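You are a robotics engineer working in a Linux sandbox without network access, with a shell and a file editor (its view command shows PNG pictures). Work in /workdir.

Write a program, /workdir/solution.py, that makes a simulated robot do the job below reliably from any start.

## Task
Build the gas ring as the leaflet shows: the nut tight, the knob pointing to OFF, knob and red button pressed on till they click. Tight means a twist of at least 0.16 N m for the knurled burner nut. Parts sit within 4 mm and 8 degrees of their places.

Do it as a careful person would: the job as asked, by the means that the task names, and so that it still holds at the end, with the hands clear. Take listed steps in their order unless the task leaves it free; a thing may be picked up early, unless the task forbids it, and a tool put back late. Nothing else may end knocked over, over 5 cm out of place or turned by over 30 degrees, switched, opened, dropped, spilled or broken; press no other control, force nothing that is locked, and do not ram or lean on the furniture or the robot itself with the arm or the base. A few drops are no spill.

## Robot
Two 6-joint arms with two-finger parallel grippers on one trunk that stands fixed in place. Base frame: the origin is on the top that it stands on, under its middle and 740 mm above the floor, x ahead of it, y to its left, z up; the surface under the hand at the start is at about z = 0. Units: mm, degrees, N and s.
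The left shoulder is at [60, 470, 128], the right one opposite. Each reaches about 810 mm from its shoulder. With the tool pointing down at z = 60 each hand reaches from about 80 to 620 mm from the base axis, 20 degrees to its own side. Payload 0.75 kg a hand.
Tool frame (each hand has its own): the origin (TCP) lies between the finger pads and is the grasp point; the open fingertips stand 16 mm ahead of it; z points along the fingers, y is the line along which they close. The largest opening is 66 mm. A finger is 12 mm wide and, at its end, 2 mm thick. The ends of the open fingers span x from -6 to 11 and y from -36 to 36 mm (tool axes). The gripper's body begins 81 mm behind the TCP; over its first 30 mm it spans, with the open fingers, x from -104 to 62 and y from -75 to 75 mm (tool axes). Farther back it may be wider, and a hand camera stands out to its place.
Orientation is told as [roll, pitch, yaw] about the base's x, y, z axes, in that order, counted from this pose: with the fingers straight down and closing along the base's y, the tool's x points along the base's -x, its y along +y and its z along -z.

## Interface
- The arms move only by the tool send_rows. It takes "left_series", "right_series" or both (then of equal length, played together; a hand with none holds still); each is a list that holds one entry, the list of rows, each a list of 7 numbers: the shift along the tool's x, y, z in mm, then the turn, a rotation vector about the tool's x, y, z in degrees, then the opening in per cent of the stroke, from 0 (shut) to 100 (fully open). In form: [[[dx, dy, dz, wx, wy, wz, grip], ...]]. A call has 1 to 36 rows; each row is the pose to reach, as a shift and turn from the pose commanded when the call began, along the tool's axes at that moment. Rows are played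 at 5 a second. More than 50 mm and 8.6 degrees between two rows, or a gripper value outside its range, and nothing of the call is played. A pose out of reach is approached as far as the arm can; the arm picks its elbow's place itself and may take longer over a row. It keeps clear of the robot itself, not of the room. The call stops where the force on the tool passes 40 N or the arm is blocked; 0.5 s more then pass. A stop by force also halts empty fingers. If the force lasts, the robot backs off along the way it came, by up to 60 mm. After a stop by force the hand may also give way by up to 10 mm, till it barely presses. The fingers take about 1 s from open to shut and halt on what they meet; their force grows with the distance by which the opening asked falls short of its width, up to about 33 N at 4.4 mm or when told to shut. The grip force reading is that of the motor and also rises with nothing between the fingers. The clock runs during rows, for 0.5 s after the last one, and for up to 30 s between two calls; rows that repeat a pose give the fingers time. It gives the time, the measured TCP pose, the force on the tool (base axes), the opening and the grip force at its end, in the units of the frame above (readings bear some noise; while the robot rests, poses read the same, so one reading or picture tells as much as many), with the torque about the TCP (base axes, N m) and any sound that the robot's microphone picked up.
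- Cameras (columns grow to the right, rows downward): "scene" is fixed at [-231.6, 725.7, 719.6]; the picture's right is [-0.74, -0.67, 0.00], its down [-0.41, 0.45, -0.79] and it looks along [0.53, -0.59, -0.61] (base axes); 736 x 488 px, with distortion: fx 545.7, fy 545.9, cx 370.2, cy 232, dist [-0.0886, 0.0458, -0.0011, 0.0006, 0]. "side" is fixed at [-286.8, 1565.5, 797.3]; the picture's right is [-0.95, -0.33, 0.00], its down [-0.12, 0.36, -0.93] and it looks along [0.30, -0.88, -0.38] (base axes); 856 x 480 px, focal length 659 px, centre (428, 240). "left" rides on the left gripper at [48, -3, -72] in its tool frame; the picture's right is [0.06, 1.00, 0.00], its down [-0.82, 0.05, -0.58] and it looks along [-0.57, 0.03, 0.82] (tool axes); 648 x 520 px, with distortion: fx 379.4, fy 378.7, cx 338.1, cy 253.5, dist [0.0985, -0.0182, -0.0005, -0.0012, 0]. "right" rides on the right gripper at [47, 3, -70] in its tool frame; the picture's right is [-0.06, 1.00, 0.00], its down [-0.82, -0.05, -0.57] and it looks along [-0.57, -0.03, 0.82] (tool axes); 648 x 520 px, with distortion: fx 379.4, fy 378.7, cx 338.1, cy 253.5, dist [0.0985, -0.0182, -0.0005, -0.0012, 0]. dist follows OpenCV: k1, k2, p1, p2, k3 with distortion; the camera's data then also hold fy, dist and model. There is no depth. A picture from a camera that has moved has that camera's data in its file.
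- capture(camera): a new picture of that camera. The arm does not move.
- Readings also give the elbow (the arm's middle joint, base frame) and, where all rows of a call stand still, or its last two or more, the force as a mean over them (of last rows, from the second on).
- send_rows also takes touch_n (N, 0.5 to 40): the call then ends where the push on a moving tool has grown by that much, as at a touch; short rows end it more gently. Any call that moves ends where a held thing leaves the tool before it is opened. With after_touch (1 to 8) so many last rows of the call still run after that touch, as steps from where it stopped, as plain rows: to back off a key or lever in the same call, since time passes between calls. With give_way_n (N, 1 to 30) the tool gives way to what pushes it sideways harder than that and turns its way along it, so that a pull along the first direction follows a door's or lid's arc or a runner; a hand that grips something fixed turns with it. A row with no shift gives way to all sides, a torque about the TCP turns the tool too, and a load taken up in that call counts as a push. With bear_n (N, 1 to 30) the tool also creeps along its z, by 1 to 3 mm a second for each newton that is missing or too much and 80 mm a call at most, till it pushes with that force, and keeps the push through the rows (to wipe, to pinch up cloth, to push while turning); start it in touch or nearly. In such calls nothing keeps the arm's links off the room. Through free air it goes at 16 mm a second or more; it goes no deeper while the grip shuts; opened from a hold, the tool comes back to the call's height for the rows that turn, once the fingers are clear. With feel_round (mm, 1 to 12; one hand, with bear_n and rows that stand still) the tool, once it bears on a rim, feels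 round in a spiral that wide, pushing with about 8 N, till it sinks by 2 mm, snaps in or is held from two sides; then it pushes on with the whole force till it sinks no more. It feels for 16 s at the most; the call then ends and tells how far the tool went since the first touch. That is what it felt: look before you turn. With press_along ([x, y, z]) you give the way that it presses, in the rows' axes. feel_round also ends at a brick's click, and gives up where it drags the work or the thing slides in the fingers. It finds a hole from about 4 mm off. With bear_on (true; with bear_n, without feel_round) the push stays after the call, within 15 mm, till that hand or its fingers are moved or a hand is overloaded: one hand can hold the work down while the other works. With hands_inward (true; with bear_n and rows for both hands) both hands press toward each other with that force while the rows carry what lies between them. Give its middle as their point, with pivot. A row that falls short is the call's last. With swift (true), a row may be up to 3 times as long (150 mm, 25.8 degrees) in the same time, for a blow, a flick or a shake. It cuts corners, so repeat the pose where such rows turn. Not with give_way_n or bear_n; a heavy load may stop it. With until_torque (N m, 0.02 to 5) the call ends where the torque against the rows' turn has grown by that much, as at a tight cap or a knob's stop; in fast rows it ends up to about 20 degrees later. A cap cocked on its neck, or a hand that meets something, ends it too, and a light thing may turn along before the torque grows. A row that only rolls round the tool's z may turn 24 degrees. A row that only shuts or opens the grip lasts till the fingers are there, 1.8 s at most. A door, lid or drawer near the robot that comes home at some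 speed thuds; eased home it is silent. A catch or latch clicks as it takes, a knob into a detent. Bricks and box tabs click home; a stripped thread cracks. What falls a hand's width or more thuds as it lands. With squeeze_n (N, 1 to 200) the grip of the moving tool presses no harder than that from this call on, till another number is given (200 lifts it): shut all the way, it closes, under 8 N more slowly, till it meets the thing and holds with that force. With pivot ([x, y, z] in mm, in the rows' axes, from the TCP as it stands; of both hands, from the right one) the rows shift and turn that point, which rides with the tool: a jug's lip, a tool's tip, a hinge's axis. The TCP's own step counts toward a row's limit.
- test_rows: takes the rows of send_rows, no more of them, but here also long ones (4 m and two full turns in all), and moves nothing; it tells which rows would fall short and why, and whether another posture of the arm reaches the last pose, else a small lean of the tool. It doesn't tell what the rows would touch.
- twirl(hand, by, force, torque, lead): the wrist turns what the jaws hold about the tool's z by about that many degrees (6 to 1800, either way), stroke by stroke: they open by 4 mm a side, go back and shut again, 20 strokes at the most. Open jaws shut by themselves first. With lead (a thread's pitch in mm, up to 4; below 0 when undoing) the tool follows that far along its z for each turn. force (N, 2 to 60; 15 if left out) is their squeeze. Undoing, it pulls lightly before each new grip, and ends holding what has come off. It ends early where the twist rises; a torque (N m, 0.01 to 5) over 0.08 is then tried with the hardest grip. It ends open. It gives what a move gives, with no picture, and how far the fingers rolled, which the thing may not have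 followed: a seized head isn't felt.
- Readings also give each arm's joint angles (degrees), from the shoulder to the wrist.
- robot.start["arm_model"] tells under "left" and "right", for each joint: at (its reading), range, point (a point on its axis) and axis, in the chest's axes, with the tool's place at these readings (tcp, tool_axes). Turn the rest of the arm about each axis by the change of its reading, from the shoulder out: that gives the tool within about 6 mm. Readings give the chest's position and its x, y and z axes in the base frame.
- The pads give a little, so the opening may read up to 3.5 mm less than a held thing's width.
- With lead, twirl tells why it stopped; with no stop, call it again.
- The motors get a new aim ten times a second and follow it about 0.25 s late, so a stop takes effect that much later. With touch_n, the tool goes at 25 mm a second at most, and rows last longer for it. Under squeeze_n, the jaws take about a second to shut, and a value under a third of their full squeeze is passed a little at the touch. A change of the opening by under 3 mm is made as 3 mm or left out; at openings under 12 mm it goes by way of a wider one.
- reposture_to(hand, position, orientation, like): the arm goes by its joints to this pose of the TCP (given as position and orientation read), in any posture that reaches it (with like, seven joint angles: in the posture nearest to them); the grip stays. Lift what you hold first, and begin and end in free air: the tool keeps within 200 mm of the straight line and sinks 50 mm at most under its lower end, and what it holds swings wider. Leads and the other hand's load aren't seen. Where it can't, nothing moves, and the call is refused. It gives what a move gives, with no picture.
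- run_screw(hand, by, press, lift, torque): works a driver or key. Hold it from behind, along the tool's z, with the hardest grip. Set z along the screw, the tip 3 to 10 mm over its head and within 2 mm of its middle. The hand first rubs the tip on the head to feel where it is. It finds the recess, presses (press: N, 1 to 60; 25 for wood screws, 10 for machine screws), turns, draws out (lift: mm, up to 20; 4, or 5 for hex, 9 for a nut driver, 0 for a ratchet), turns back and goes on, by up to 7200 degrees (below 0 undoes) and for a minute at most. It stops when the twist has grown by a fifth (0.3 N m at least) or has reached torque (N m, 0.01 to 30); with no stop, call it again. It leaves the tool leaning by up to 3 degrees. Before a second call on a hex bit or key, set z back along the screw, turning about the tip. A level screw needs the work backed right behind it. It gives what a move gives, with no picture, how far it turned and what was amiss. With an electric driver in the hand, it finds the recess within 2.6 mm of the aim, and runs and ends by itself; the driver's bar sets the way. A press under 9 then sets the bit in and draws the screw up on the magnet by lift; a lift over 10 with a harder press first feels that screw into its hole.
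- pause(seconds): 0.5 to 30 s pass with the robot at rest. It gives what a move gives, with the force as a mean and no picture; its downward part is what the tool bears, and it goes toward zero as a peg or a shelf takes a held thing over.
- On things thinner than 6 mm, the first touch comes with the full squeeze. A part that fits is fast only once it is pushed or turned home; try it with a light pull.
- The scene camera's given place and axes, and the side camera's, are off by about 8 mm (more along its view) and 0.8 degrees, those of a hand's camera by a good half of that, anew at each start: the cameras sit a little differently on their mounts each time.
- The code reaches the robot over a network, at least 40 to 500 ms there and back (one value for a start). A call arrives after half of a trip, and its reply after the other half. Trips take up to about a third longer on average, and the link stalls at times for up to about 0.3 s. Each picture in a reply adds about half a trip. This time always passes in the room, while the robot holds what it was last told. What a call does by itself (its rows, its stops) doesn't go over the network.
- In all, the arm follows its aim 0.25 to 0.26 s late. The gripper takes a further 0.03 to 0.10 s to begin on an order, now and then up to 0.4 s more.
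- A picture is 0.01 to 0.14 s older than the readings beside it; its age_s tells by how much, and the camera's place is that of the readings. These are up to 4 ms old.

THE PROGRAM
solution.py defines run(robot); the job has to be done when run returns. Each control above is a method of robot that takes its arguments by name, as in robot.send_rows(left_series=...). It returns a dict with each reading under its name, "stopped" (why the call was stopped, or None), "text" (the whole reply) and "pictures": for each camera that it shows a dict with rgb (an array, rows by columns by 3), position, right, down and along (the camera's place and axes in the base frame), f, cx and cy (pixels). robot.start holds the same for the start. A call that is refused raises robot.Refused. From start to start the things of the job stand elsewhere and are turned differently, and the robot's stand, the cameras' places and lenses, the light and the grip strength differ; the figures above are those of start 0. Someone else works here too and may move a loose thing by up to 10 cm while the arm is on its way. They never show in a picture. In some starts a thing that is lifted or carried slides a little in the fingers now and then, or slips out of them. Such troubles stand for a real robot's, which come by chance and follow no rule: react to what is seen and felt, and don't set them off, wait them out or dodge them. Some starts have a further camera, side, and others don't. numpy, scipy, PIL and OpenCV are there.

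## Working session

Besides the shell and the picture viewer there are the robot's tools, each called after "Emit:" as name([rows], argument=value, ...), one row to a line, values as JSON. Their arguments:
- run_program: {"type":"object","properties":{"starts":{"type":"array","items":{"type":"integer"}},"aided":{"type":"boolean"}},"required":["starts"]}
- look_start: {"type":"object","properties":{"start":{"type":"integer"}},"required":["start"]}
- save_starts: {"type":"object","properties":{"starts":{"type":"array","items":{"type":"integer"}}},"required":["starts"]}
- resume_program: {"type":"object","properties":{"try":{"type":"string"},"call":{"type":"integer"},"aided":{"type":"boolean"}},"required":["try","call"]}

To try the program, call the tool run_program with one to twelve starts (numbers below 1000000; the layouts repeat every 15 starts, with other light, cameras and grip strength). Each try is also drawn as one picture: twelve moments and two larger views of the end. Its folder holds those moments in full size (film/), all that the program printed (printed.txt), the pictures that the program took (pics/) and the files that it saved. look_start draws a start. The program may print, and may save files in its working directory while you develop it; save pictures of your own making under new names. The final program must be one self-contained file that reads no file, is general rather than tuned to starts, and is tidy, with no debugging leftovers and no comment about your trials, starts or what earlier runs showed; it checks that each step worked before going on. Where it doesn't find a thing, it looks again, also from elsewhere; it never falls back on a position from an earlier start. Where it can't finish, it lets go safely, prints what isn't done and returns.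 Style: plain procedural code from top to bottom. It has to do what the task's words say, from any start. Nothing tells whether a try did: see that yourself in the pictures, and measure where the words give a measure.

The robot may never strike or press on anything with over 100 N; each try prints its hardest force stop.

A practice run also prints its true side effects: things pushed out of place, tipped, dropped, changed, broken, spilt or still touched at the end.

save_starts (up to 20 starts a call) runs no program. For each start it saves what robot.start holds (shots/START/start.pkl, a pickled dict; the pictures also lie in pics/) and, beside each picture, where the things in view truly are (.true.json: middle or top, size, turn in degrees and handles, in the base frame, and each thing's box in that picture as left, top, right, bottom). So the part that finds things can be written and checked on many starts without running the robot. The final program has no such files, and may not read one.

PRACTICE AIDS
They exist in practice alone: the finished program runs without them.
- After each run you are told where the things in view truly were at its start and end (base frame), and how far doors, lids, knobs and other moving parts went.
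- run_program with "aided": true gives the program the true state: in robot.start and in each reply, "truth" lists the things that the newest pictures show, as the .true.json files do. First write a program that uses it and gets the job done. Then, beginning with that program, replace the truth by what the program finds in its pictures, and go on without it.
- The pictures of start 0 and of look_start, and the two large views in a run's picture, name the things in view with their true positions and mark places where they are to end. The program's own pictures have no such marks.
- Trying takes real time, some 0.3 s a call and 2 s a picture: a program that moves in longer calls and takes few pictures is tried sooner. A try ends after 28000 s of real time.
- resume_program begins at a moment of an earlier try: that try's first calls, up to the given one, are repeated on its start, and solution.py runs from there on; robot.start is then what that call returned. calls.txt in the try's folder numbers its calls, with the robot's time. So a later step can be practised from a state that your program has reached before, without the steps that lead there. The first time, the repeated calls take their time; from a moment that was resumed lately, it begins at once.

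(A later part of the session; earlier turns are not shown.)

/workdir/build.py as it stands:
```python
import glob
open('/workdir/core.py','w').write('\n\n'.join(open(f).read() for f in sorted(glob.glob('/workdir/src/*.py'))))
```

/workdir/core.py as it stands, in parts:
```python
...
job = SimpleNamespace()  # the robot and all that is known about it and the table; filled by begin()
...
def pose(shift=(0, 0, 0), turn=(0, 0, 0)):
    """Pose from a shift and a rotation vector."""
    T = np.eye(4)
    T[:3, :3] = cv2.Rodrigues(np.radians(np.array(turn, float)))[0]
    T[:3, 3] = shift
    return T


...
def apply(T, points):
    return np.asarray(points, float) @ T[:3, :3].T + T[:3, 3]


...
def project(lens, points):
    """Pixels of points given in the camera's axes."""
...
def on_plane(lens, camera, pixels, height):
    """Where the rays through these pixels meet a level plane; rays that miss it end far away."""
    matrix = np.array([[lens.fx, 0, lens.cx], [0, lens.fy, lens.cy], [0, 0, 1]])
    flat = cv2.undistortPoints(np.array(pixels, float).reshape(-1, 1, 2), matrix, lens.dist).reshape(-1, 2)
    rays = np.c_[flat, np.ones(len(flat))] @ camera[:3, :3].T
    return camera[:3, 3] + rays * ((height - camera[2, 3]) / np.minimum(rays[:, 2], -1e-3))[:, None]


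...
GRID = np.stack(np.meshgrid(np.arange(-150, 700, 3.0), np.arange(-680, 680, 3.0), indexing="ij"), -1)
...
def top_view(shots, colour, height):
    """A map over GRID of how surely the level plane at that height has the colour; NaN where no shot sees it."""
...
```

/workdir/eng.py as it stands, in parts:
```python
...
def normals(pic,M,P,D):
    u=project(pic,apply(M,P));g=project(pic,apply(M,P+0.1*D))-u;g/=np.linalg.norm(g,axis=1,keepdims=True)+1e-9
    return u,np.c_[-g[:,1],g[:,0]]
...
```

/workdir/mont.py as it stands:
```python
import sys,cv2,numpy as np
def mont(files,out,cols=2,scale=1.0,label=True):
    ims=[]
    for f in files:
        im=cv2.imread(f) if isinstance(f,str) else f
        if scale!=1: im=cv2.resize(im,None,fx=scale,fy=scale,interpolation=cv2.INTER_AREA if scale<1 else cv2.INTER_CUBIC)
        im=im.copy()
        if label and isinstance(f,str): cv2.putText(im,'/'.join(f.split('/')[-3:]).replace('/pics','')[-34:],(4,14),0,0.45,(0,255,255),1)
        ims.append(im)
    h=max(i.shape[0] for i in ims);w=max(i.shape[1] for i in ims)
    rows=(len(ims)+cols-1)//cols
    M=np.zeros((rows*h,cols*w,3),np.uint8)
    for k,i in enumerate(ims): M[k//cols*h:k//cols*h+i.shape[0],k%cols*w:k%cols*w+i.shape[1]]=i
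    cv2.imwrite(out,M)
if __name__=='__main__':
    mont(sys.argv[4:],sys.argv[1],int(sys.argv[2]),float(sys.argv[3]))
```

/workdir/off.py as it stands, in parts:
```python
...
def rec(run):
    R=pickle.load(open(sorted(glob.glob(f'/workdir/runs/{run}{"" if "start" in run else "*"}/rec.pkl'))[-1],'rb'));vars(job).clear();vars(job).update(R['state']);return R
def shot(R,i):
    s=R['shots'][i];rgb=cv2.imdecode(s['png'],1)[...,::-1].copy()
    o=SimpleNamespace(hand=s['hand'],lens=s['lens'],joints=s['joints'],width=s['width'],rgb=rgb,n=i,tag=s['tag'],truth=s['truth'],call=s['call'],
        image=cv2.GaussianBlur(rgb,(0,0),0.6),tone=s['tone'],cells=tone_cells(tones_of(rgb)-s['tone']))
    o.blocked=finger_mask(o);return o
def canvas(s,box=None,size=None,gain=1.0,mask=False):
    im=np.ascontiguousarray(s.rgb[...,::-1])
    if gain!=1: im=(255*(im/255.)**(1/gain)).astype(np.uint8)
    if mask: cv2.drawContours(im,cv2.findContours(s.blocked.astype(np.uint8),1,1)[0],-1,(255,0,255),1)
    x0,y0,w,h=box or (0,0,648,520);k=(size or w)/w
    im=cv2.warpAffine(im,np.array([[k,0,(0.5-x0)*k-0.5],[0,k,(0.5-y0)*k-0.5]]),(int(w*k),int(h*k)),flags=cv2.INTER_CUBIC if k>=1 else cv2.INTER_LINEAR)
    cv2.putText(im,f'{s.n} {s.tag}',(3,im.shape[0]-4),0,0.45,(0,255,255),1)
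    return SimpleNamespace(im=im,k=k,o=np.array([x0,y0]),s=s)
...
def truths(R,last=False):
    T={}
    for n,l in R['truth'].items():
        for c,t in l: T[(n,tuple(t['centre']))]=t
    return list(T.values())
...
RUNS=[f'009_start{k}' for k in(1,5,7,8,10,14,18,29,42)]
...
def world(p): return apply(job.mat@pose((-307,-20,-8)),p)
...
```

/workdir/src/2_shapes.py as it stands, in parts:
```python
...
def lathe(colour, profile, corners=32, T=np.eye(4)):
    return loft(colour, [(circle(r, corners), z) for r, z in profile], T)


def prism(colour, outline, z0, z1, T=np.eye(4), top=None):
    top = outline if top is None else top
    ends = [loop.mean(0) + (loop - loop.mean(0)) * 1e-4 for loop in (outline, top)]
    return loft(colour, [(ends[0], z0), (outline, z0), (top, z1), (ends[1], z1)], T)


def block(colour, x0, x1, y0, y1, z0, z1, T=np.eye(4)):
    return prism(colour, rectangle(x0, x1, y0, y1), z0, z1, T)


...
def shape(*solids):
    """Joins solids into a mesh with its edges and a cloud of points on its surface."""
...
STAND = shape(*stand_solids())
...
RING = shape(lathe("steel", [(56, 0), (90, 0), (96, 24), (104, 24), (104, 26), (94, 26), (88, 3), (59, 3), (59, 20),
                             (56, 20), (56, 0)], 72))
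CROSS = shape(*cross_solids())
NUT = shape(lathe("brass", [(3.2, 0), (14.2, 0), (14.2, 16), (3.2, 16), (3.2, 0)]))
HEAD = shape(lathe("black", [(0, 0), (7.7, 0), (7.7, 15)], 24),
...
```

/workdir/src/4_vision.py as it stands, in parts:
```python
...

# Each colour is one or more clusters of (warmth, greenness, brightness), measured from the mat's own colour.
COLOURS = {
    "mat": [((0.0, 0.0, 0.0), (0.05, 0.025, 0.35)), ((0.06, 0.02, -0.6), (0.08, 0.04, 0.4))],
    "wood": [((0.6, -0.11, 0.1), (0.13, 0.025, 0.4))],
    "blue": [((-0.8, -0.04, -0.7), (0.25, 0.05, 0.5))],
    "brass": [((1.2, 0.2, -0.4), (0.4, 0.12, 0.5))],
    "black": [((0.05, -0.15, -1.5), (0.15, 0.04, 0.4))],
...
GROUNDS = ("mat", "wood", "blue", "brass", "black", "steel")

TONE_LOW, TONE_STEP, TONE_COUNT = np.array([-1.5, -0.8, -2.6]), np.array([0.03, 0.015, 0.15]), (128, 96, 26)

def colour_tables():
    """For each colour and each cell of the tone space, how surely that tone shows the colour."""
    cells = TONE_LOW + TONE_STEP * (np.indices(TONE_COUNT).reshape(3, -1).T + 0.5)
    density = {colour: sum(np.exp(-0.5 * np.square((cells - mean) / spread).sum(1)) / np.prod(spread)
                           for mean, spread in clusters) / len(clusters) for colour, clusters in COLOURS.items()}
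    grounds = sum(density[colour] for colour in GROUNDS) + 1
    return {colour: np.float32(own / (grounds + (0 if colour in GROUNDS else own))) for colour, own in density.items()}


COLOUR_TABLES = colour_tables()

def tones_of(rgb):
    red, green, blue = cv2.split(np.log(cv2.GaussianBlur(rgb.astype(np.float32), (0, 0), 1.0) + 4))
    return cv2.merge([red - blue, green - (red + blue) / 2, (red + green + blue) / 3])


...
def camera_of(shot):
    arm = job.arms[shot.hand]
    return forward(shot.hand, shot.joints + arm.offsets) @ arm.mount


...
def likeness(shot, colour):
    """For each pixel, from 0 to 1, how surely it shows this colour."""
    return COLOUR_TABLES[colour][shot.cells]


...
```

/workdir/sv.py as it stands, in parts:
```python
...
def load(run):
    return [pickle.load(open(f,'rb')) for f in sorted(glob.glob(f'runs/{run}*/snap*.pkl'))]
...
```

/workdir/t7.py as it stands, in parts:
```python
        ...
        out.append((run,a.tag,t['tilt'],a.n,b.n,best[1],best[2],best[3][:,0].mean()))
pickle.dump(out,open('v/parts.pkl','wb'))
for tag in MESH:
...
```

View /workdir/v/a.png

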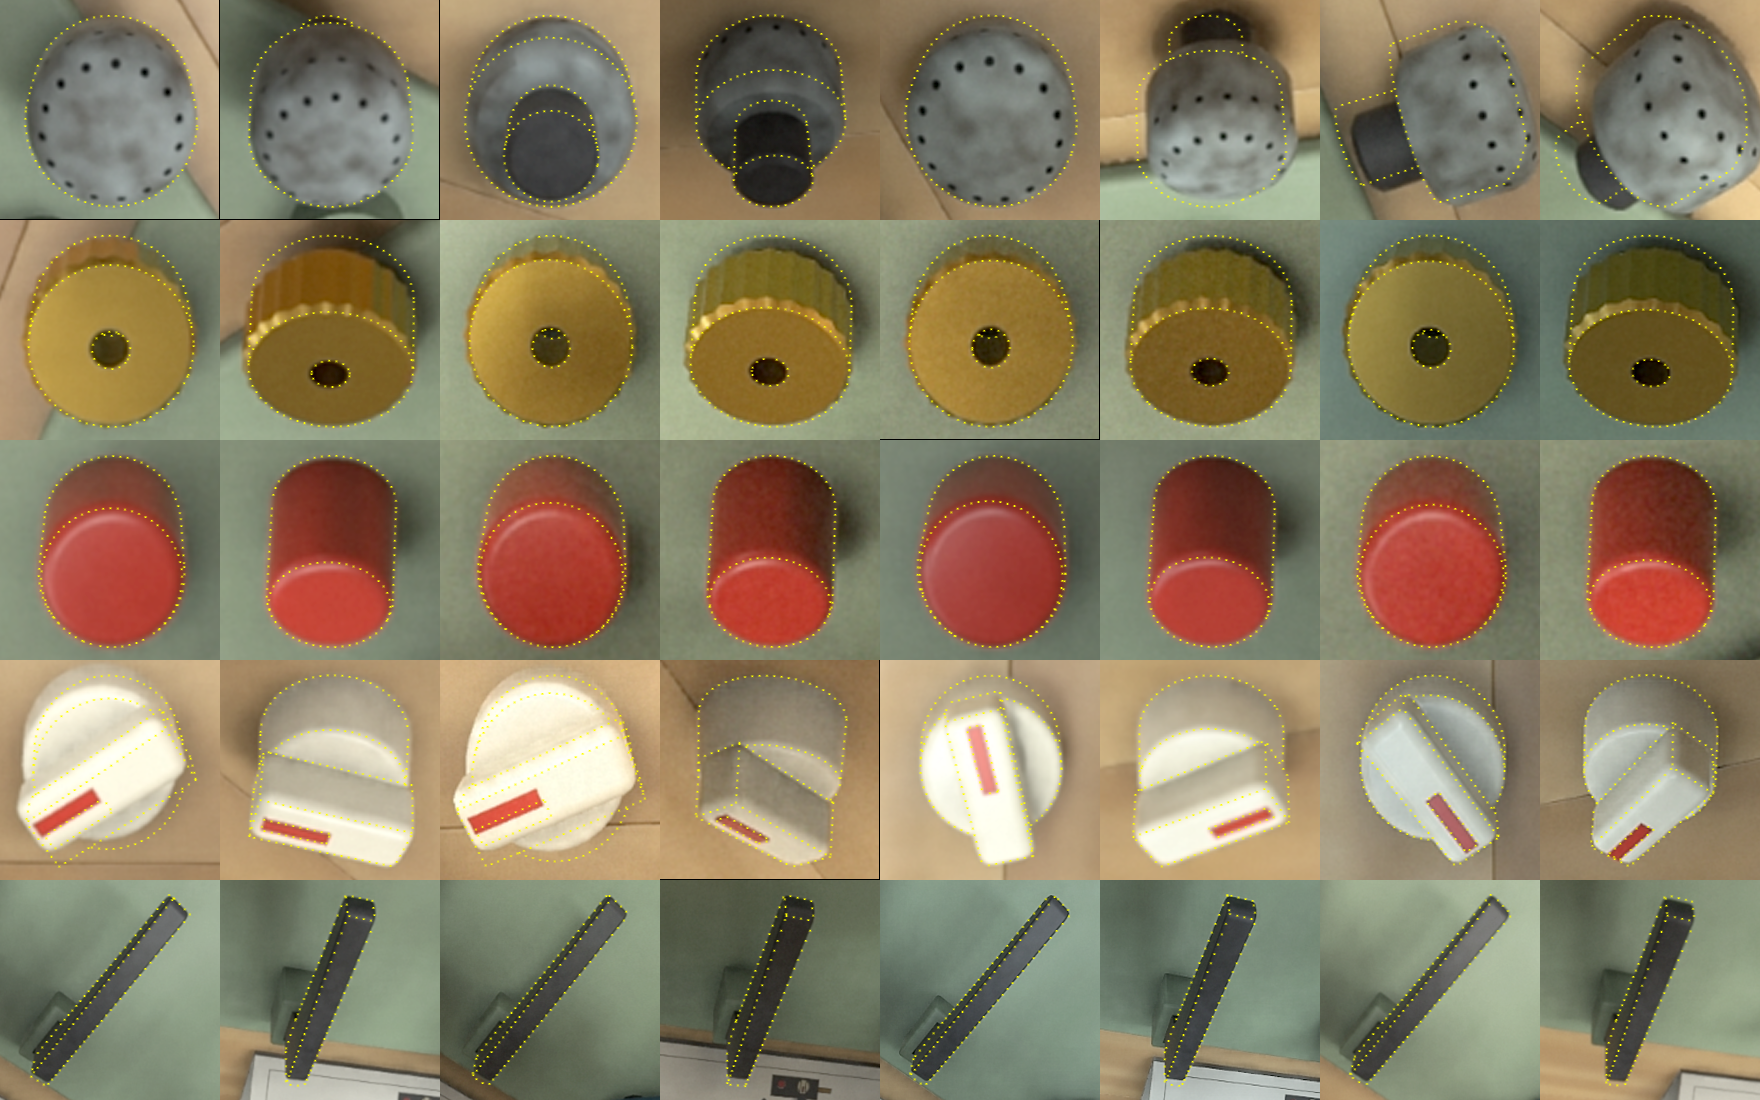

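```bash
cd /workdir; export OMP_NUM_THREADS=1; python - <<'E'
s=open('src/2_shapes.py').read()
a=s.index('NUT = shape')
s=s[:a]+'''NUT = shape(lathe("brass", [(3.2, 2.5), (14.3, 2.5), (14.0, 16), (3.2, 16), (3.2, 2.5)]),
            lathe("brass", [(3.2, 2.5), (3.2, 0), (8, 0), (8, 2.5)], 16))
HEAD = shape(lathe("grey", [(7.6, 14.2), (15.3, 14.2), (15.35, 27.2), (14.5, 29.6), (12.6, 31.8), (9.3, 33.7), (0, 34)]),
             lathe("black", [(0, 0), (7.6, 0), (7.6, 14.2)], 24))
SUPPORT = shape(block("black", -10, 10, -4.1, 4.1, 0, 25.5),
                prism("black", np.array([[-75.2, 35.5], [-10, 25.5], [10, 25.5], [10, 44], [-75.2, 44]]), -4.1, 4.1,
                      pose(turn=(90, 0, 0))))
KNOB = shape(lathe("white", [(0, 0), (15.4, 0), (14.8, 13.3), (0, 13.3)]),
             block("white", -15, 15, -5.5, 5.5, 13.3, 26.1),
             block("red", 0.4, 13.4, -1.5, 1.5, 26.1, 26.4))
BUTTON = shape(lathe("red", [(0, 0), (9.3, 0), (8.9, 18.6), (0, 18.6)]))
'''
open('src/2_shapes.py','w').write(s)
E
python build.py; cat > t9.py <<'E'
from off import *
MESH=dict(head=HEAD,cross=CROSS,nut=NUT,button=BUTTON,knob=KNOB,support=SUPPORT,ring=RING)
P=pickle.load(open('v/parts.pkl','rb'));D={};rng=np.random.default_rng(0)
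def paint(s,m,T):
    M=inv(camera_of(s))@T;V=apply(M,m.vertices);px=np.clip(project(s.lens,V),-2000,2000);names,lab=np.unique(m.colours,return_inverse=True);c=np.zeros((520,648),np.uint8)
    Q=V[m.faces];fr=np.nonzero(((Q[:,0]*(m.normals@M[:3,:3].T)).sum(1)<0)&(Q[:,:,2].min(1)>10))[0]
    for k in sorted(fr,key=lambda k:-norm(Q[k].mean(0)) if m in(HEAD,STAND) else lab[k]!=lab[0]): cv2.fillConvexPoly(c,px[m.faces[k]].round().astype(np.int32),int(lab[k])+1)
    return names,c
def add(k,tn,mask,n=300,e=5):
    v=tn[cv2.erode(np.uint8(mask),np.ones((e,e),np.uint8))>0]
    if len(v)>30: D.setdefault(k,[]).append(v[rng.integers(len(v),size=min(n,len(v)))])
for run in RUNS:
    R=rec(run);th=truths(R);lf=[t for t in th if 'leaflet' in t['name']][0]['centre']
    for i in range(2,len(R['shots'])):
        s=shot(R,i);tn=tones_of(s.rgb)-s.tone;cam=camera_of(s);C=inv(cam)
        for v in P:
            if v[0]==run and i in v[3:5] and v[7]>0.6-0.1*(v[1]=='knob'):
                names,c=paint(s,MESH[v[1]],v[5])
                for j,nm in enumerate(names): add(nm+('2' if v[1]=='knob' and nm=='red' else ''),tn,(c==j+1)&~s.blocked,e=3 if nm=='red' else 7)
        names,c=paint(s,STAND,job.stand);busy=(c>0)|s.blocked
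        if i<28: add('blue',tn,(c==list(names).index('blue')+1)&~s.blocked)
        solid=[shape(lathe('x',[(0,0),(r,0),(r,h),(0,h)],12,pose(world(t['centre'])*(1,1,0)))) for t in th if t['name'].split()[-1] in MESH for r,h in [(max(t['size'][:2])/2+4,t['foot_top_z'][1]+3)]] if i==2 else solid
        for m in solid: busy|=paint(s,m,np.eye(4))[1]>0
        uv=np.stack(np.meshgrid(np.arange(648),np.arange(520)),-1)[::4,::4].reshape(-1,2);W=cv2.resize(np.float32(on_plane(s.lens,cam,uv,4).reshape(130,162,3)),(648,520),interpolation=cv2.INTER_NEAREST)
        L=np.abs(apply(inv(job.mat),W))-(150,400,0);dm=L[...,:2].max(-1);near=norm(W-cam[:3,3],axis=-1)<520
        add('mat',tn,(dm<-6)&~busy&near,e=9)
        rob=np.min([norm(W[...,:2]-b,axis=-1)-r for b,r in(((0,0),120),((60,470),140),((60,-470),140))],0)>0
        add('wood',tn,(dm>12)&~busy&near&rob&(W[...,0]>-20)&(W[...,0]<np.where(abs(W[...,1]-lf[1])<330,470,640))&(abs(W[...,1])<600),e=9)
        if i<28: add('paper',tn,~busy&(W[...,0]>500)&(W[...,0]<600)&(abs(W[...,1]-lf[1])<170),e=9)
D={k:np.concatenate(v) for k,v in D.items()};pickle.dump(D,open('v/tones.pkl','wb'))
ims=[]
for k,v in D.items():
    for d,rg in((1,(-.7,.5)),(2,(-1.5,2.7))):
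        H=np.histogram2d(-v[:,d],v[:,0],bins=(150,300),range=((-rg[1],-rg[0]) if d==1 else rg,(-1.5,2.3)))[0]
        im=cv2.applyColorMap((np.log1p(H)/np.log1p(H.max())*255).astype(np.uint8),cv2.COLORMAP_TURBO);cv2.putText(im,f'{k} {len(v)}',(3,14),0,0.5,(255,255,255));cv2.drawMarker(im,(118,62 if d==1 else 53),(255,255,255),0,6);ims.append(im)
mont([np.vstack(ims[i:i+2]) for i in range(0,len(ims),2)],'v/a.png',6)
E
python t9.py
```

```text
Traceback (most recent call last):
  File "/workdir/t9.py", line 20, in <module>
    names,c=paint(s,STAND,job.stand);busy=(c>0)|s.blocked
            ~~~~~^^^^^^^^^^^^^^^^^^^
  File "/workdir/t9.py", line 7, in paint
    for k in sorted(fr,key=lambda k:-norm(Q[k].mean(0)) if m in(HEAD,STAND) else lab[k]!=lab[0]): cv2.fillConvexPoly(c,px[m.faces[k]].round().astype(np.int32),int(lab[k])+1)
             ~~~~~~^^^^^^^^^^^^^^^^^^^^^^^^^^^^^^^^^^^^^^^^^^^^^^^^^^^^^^^^^^^^^^^^^^^^^^^^^^^^^
  File "/workdir/t9.py", line 7, in <lambda>
    for k in sorted(fr,key=lambda k:-norm(Q[k].mean(0)) if m in(HEAD,STAND) else lab[k]!=lab[0]): cv2.fillConvexPoly(c,px[m.faces[k]].round().astype(np.int32),int(lab[k])+1)
                                                           ^^^^^^^^^^^^^^^^
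ValueError: operands could not be broadcast together with shapes (296,3) (868,3) 
```

View /workdir/v/a.png

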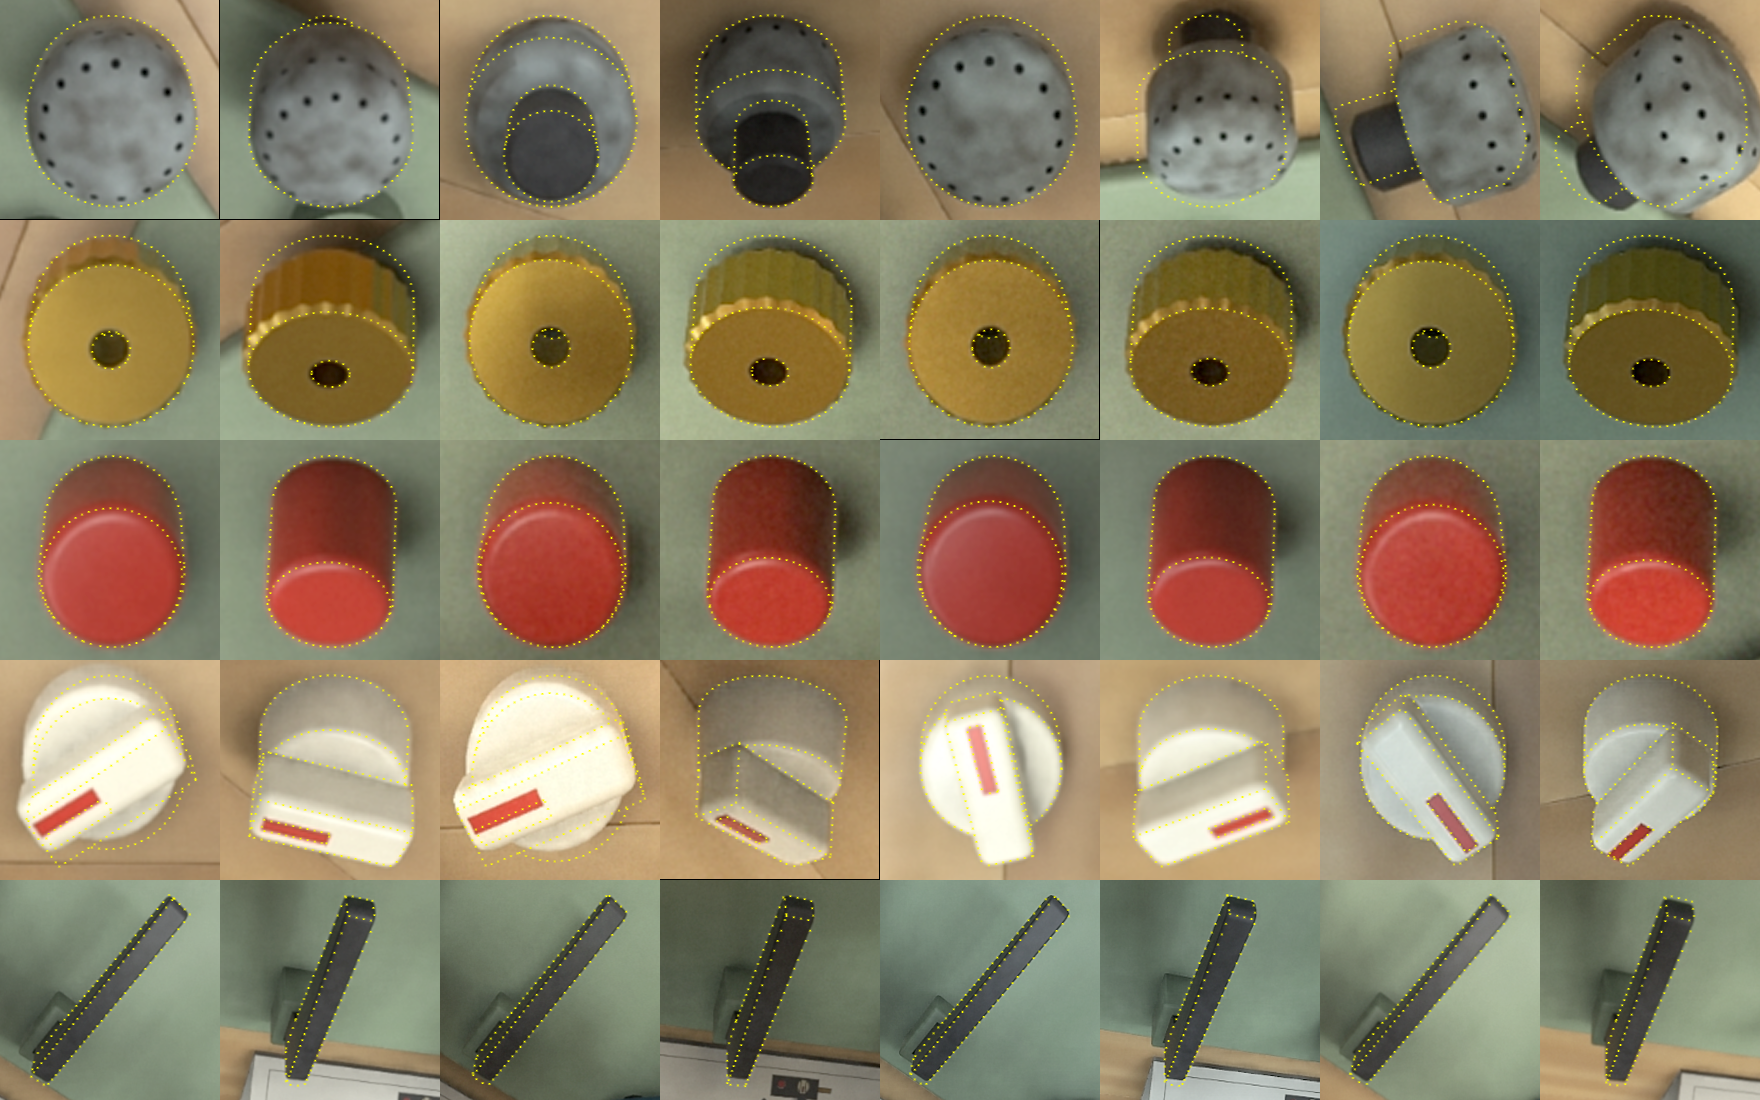

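```bash
cd /workdir; export OMP_NUM_THREADS=1; rm v/a.png; sed -i 's/if m in(HEAD,STAND) else/if m is HEAD or m is STAND else/' t9.py; python t9.py
```

```text
(no output)
```

View /workdir/v/a.png

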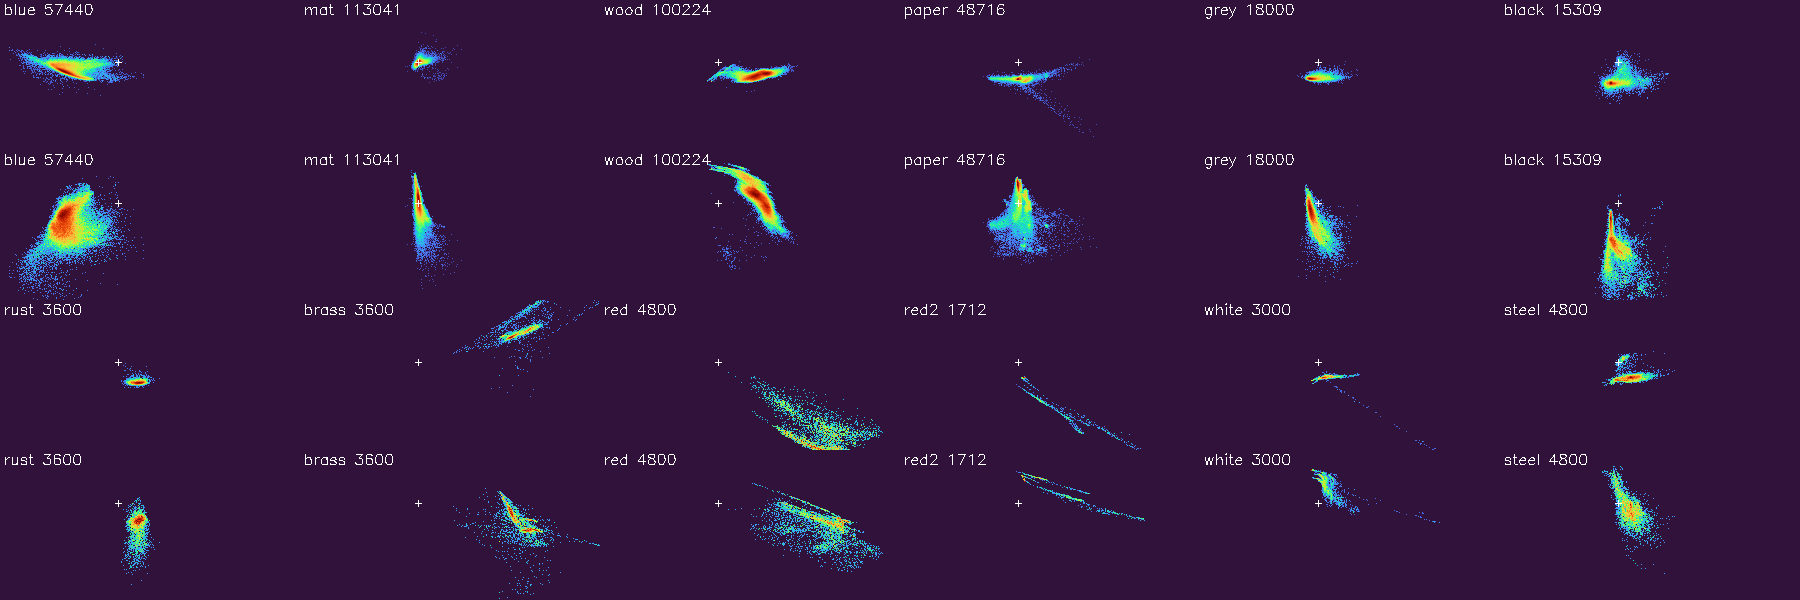

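```bash
cd /workdir; export OMP_NUM_THREADS=1; cat > t10.py <<'E'
import pickle,numpy as np
D=pickle.load(open('v/tones.pkl','rb'));rng=np.random.default_rng(0)
D['red']=np.r_[D['red'],D.pop('red2')];D['red']=D['red'][D['red'][:,1]<-0.2];D['white']=D['white'][D['white'][:,1]>-0.17];D['brass']=D['brass'][D['brass'][:,1]>0.03]
D['steel']=D['steel'][D['steel'][:,1]<-0.05];D['paper']=D['paper'][D['paper'][:,2]>-0.25];D['wood']=D['wood'][(D['wood'][:,2]>-0.5)|(D['wood'][:,0]>0.4)]
D['black']=D['black'][D['black'][:,1]<-0.07]
K=dict(mat=3,wood=5,blue=3,grey=2,black=3,rust=2,brass=3,red=4,white=2,steel=2,paper=1);out='COLOURS = {\n'
for k,n in K.items():
    X=D[k][rng.integers(len(D[k]),size=6000)].astype(float);sd=X.std(0)
    if k=='wood': X=np.r_[X,D[k][D[k][:,0]<0.25][:600]]
    o=np.argsort(X[:,2] if k not in('red','blue','brass') else X[:,0]);mu=np.array([X[c].mean(0) for c in np.array_split(o,n)]);sg=np.tile(sd,(n,1));w=np.ones(n)/n
    for it in range(60):
        p=w*np.exp(-.5*(((X[:,None]-mu)/sg)**2).sum(2))/sg.prod(1);p/=p.sum(1,keepdims=True)+0.02;N=p.sum(0);w=(N/N.sum())**.5;w/=w.sum()
        mu=p.T@X/N[:,None];sg=np.sqrt((p[:,:,None]*(X[:,None]-mu)**2).sum(0)/N[:,None]+np.square([.025,.008,.08]))
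    c=[tuple(float(v) for v in np.r_[m.round(2),(s*1.2).round(2)]) for m,s in sorted(zip(mu,sg),key=lambda a:-a[0][2])]
    rows=[', '.join(map(str,c[i:i+2])) for i in range(0,n,2)];out+=f'    "{k}": ['+(',\n'+' '*(9+len(k))).join(rows)+'],\n'
out+='}\n';print(out)
s=open('src/4_vision.py').read();a=s.index('# Each colour');b=s.index('TONE_LOW')
s=s[:a]+'''# A tone is (warmth, greenness, brightness), counted from the mat's own tone. Each colour is a few clusters of tones,
# given by their mean and their spread.
'''+out+'GROUNDS = ("mat", "wood", "blue")\n'+s[b:]
a=s.index('    density = {');b=s.index('COLOUR_TABLES =')
s=s[:a]+'''    density = {colour: sum(np.exp(-0.5 * np.square((cells - c[:3]) / c[3:]).sum(1)) / np.prod(c[3:])
                           for c in clusters) / len(clusters) for colour, clusters in COLOURS.items()}
    weight = {colour: 1 if colour in GROUNDS else 0.1 for colour in COLOURS}
    total = sum(weight[colour] * density[colour] for colour in COLOURS) + 0.3
    return {colour: np.float32(own / (total + (1 - weight[colour]) * own)) for colour, own in density.items()}


'''+s[b:]
open('src/4_vision.py','w').write(s)
E
python t10.py; python build.py; cat > t11.py <<'E'
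from off import *
ims=[]
for run in('009_start5','009_start29','009_start8'):
    R=rec(run);S=[shot(R,i) for i in range(2,28)];im=np.zeros(GRID.shape[:2]+(3,))
    for c,h,col in(('wood',0,(20,40,60)),('mat',8,(20,60,20)),('blue',60,(120,40,0)),('paper',0,(70,70,70)),('steel',25,(110,110,0)),('grey',25,(255,0,255)),('black',45,(255,255,0)),('rust',22,(0,120,255)),('brass',20,(0,255,255)),('red',20,(0,0,255)),('white',18,(255,255,255))):
        v=np.nan_to_num(top_view(S,c,h));im[v>0.5]=col
    ims.append(cv2.resize(im[::-1,::-1].astype(np.uint8),None,fx=1.4,fy=1.4,interpolation=cv2.INTER_NEAREST))
mont(ims,'v/a.png',3)
E
python t11.py
```

```text
COLOURS = {
    "mat": [(-0.01, -0.0, 0.19, 0.04, 0.02, 0.28), (0.01, 0.0, 0.03, 0.04, 0.01, 0.22),
            (0.04, 0.01, -0.41, 0.06, 0.02, 0.36)],
    "wood": [(0.22, -0.1, 0.84, 0.12, 0.03, 0.15), (0.37, -0.13, 0.45, 0.09, 0.02, 0.22),
             (0.46, -0.11, 0.28, 0.06, 0.02, 0.17), (0.55, -0.09, 0.11, 0.06, 0.02, 0.24),
             (0.63, -0.09, -0.19, 0.07, 0.02, 0.25)],
    "blue": [(-0.53, -0.1, -0.21, 0.12, 0.02, 0.4), (-0.69, -0.07, -0.42, 0.07, 0.02, 0.26),
             (-0.65, -0.02, -0.88, 0.24, 0.03, 0.32)],
    "grey": [(-0.09, -0.13, -0.23, 0.05, 0.01, 0.29), (0.05, -0.12, -0.87, 0.11, 0.02, 0.35)],
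    "black": [(-0.09, -0.17, -0.93, 0.05, 0.02, 0.49), (0.03, -0.15, -1.32, 0.1, 0.04, 0.25),
              (0.05, -0.17, -1.97, 0.22, 0.04, 0.47)],
    "rust": [(0.25, -0.16, -0.48, 0.07, 0.01, 0.21), (0.24, -0.15, -1.02, 0.09, 0.02, 0.44)],
    "brass": [(1.17, 0.21, -0.23, 0.08, 0.02, 0.28), (1.4, 0.26, -0.66, 0.09, 0.03, 0.19),
              (1.33, 0.33, -0.9, 0.37, 0.13, 0.38)],
    "red": [(0.64, -0.35, -0.08, 0.34, 0.09, 0.76), (1.04, -0.58, -0.21, 0.21, 0.08, 0.27),
            (1.47, -0.71, -0.53, 0.14, 0.03, 0.18), (1.49, -0.54, -1.09, 0.26, 0.08, 0.37)],
    "white": [(0.01, -0.13, 0.77, 0.09, 0.02, 0.19), (0.15, -0.11, 0.38, 0.1, 0.01, 0.3)],
    "steel": [(0.01, -0.14, 0.36, 0.08, 0.02, 0.37), (0.2, -0.12, -0.3, 0.11, 0.02, 0.32)],
    "paper": [(0.02, -0.13, 0.34, 0.07, 0.01, 0.32)],
}
```

View /workdir/v/a.png

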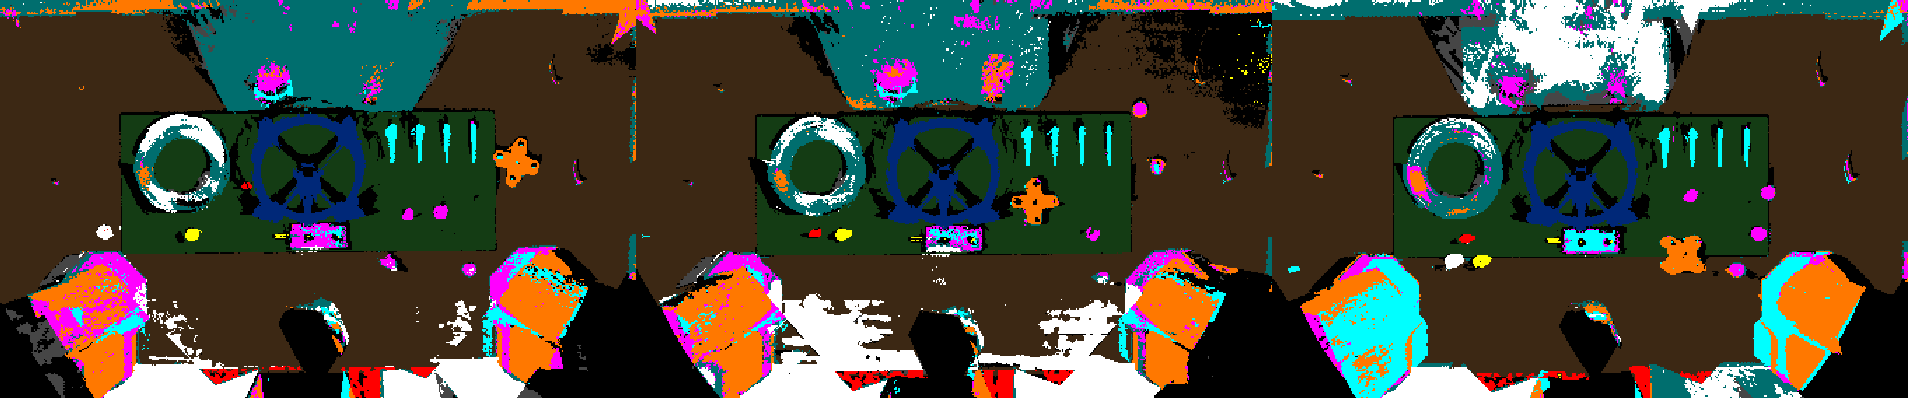

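```bash
cd /workdir; export OMP_NUM_THREADS=1; cat > t12.py <<'E'
from off import *
R=rec('009_start29');ims=[]
for i in(13,14,27,24):
    s=shot(R,i);ims.append(canvas(s,size=450).im);print(s.tone)
for i in(13,14,27,24):
    s=shot(R,i);ims.append(cv2.resize((np.dstack([likeness(s,'white'),likeness(s,'wood')*.5,likeness(s,'red')])*255).astype(np.uint8),(450,361)))
    u=project(s.lens,apply(inv(camera_of(s)),world((56,304,22)))).astype(int)
    if i<15: print(s.rgb[u[1],u[0]-30:u[0]+31:6].tolist())
print(np.median((tones_of(s.rgb)-s.tone)[120:160,20:100].reshape(-1,3),0),np.median((tones_of(s.rgb)-s.tone)[200:260,260:380].reshape(-1,3),0))
mont(ims,'v/a.png',4)
E
python t12.py
```

```text
[0.09 0.15 4.57]
[0.09 0.15 4.59]
[0.14 0.15 4.48]
[0.14 0.15 4.46]
[[255, 254, 247], [255, 255, 240], [253, 255, 251], [255, 255, 255], [252, 253, 254], [254, 255, 255], [255, 254, 255], [250, 246, 232], [255, 253, 250], [252, 211, 175], [254, 235, 192]]
[[227, 178, 117], [224, 176, 118], [239, 197, 138], [213, 172, 118], [173, 195, 162], [170, 189, 158], [166, 188, 156], [165, 184, 152], [160, 179, 150], [160, 179, 150], [148, 168, 139]]
[ 0.91 -0.04 -0.8 ] [ 0.8  -0.07 -0.72]
```

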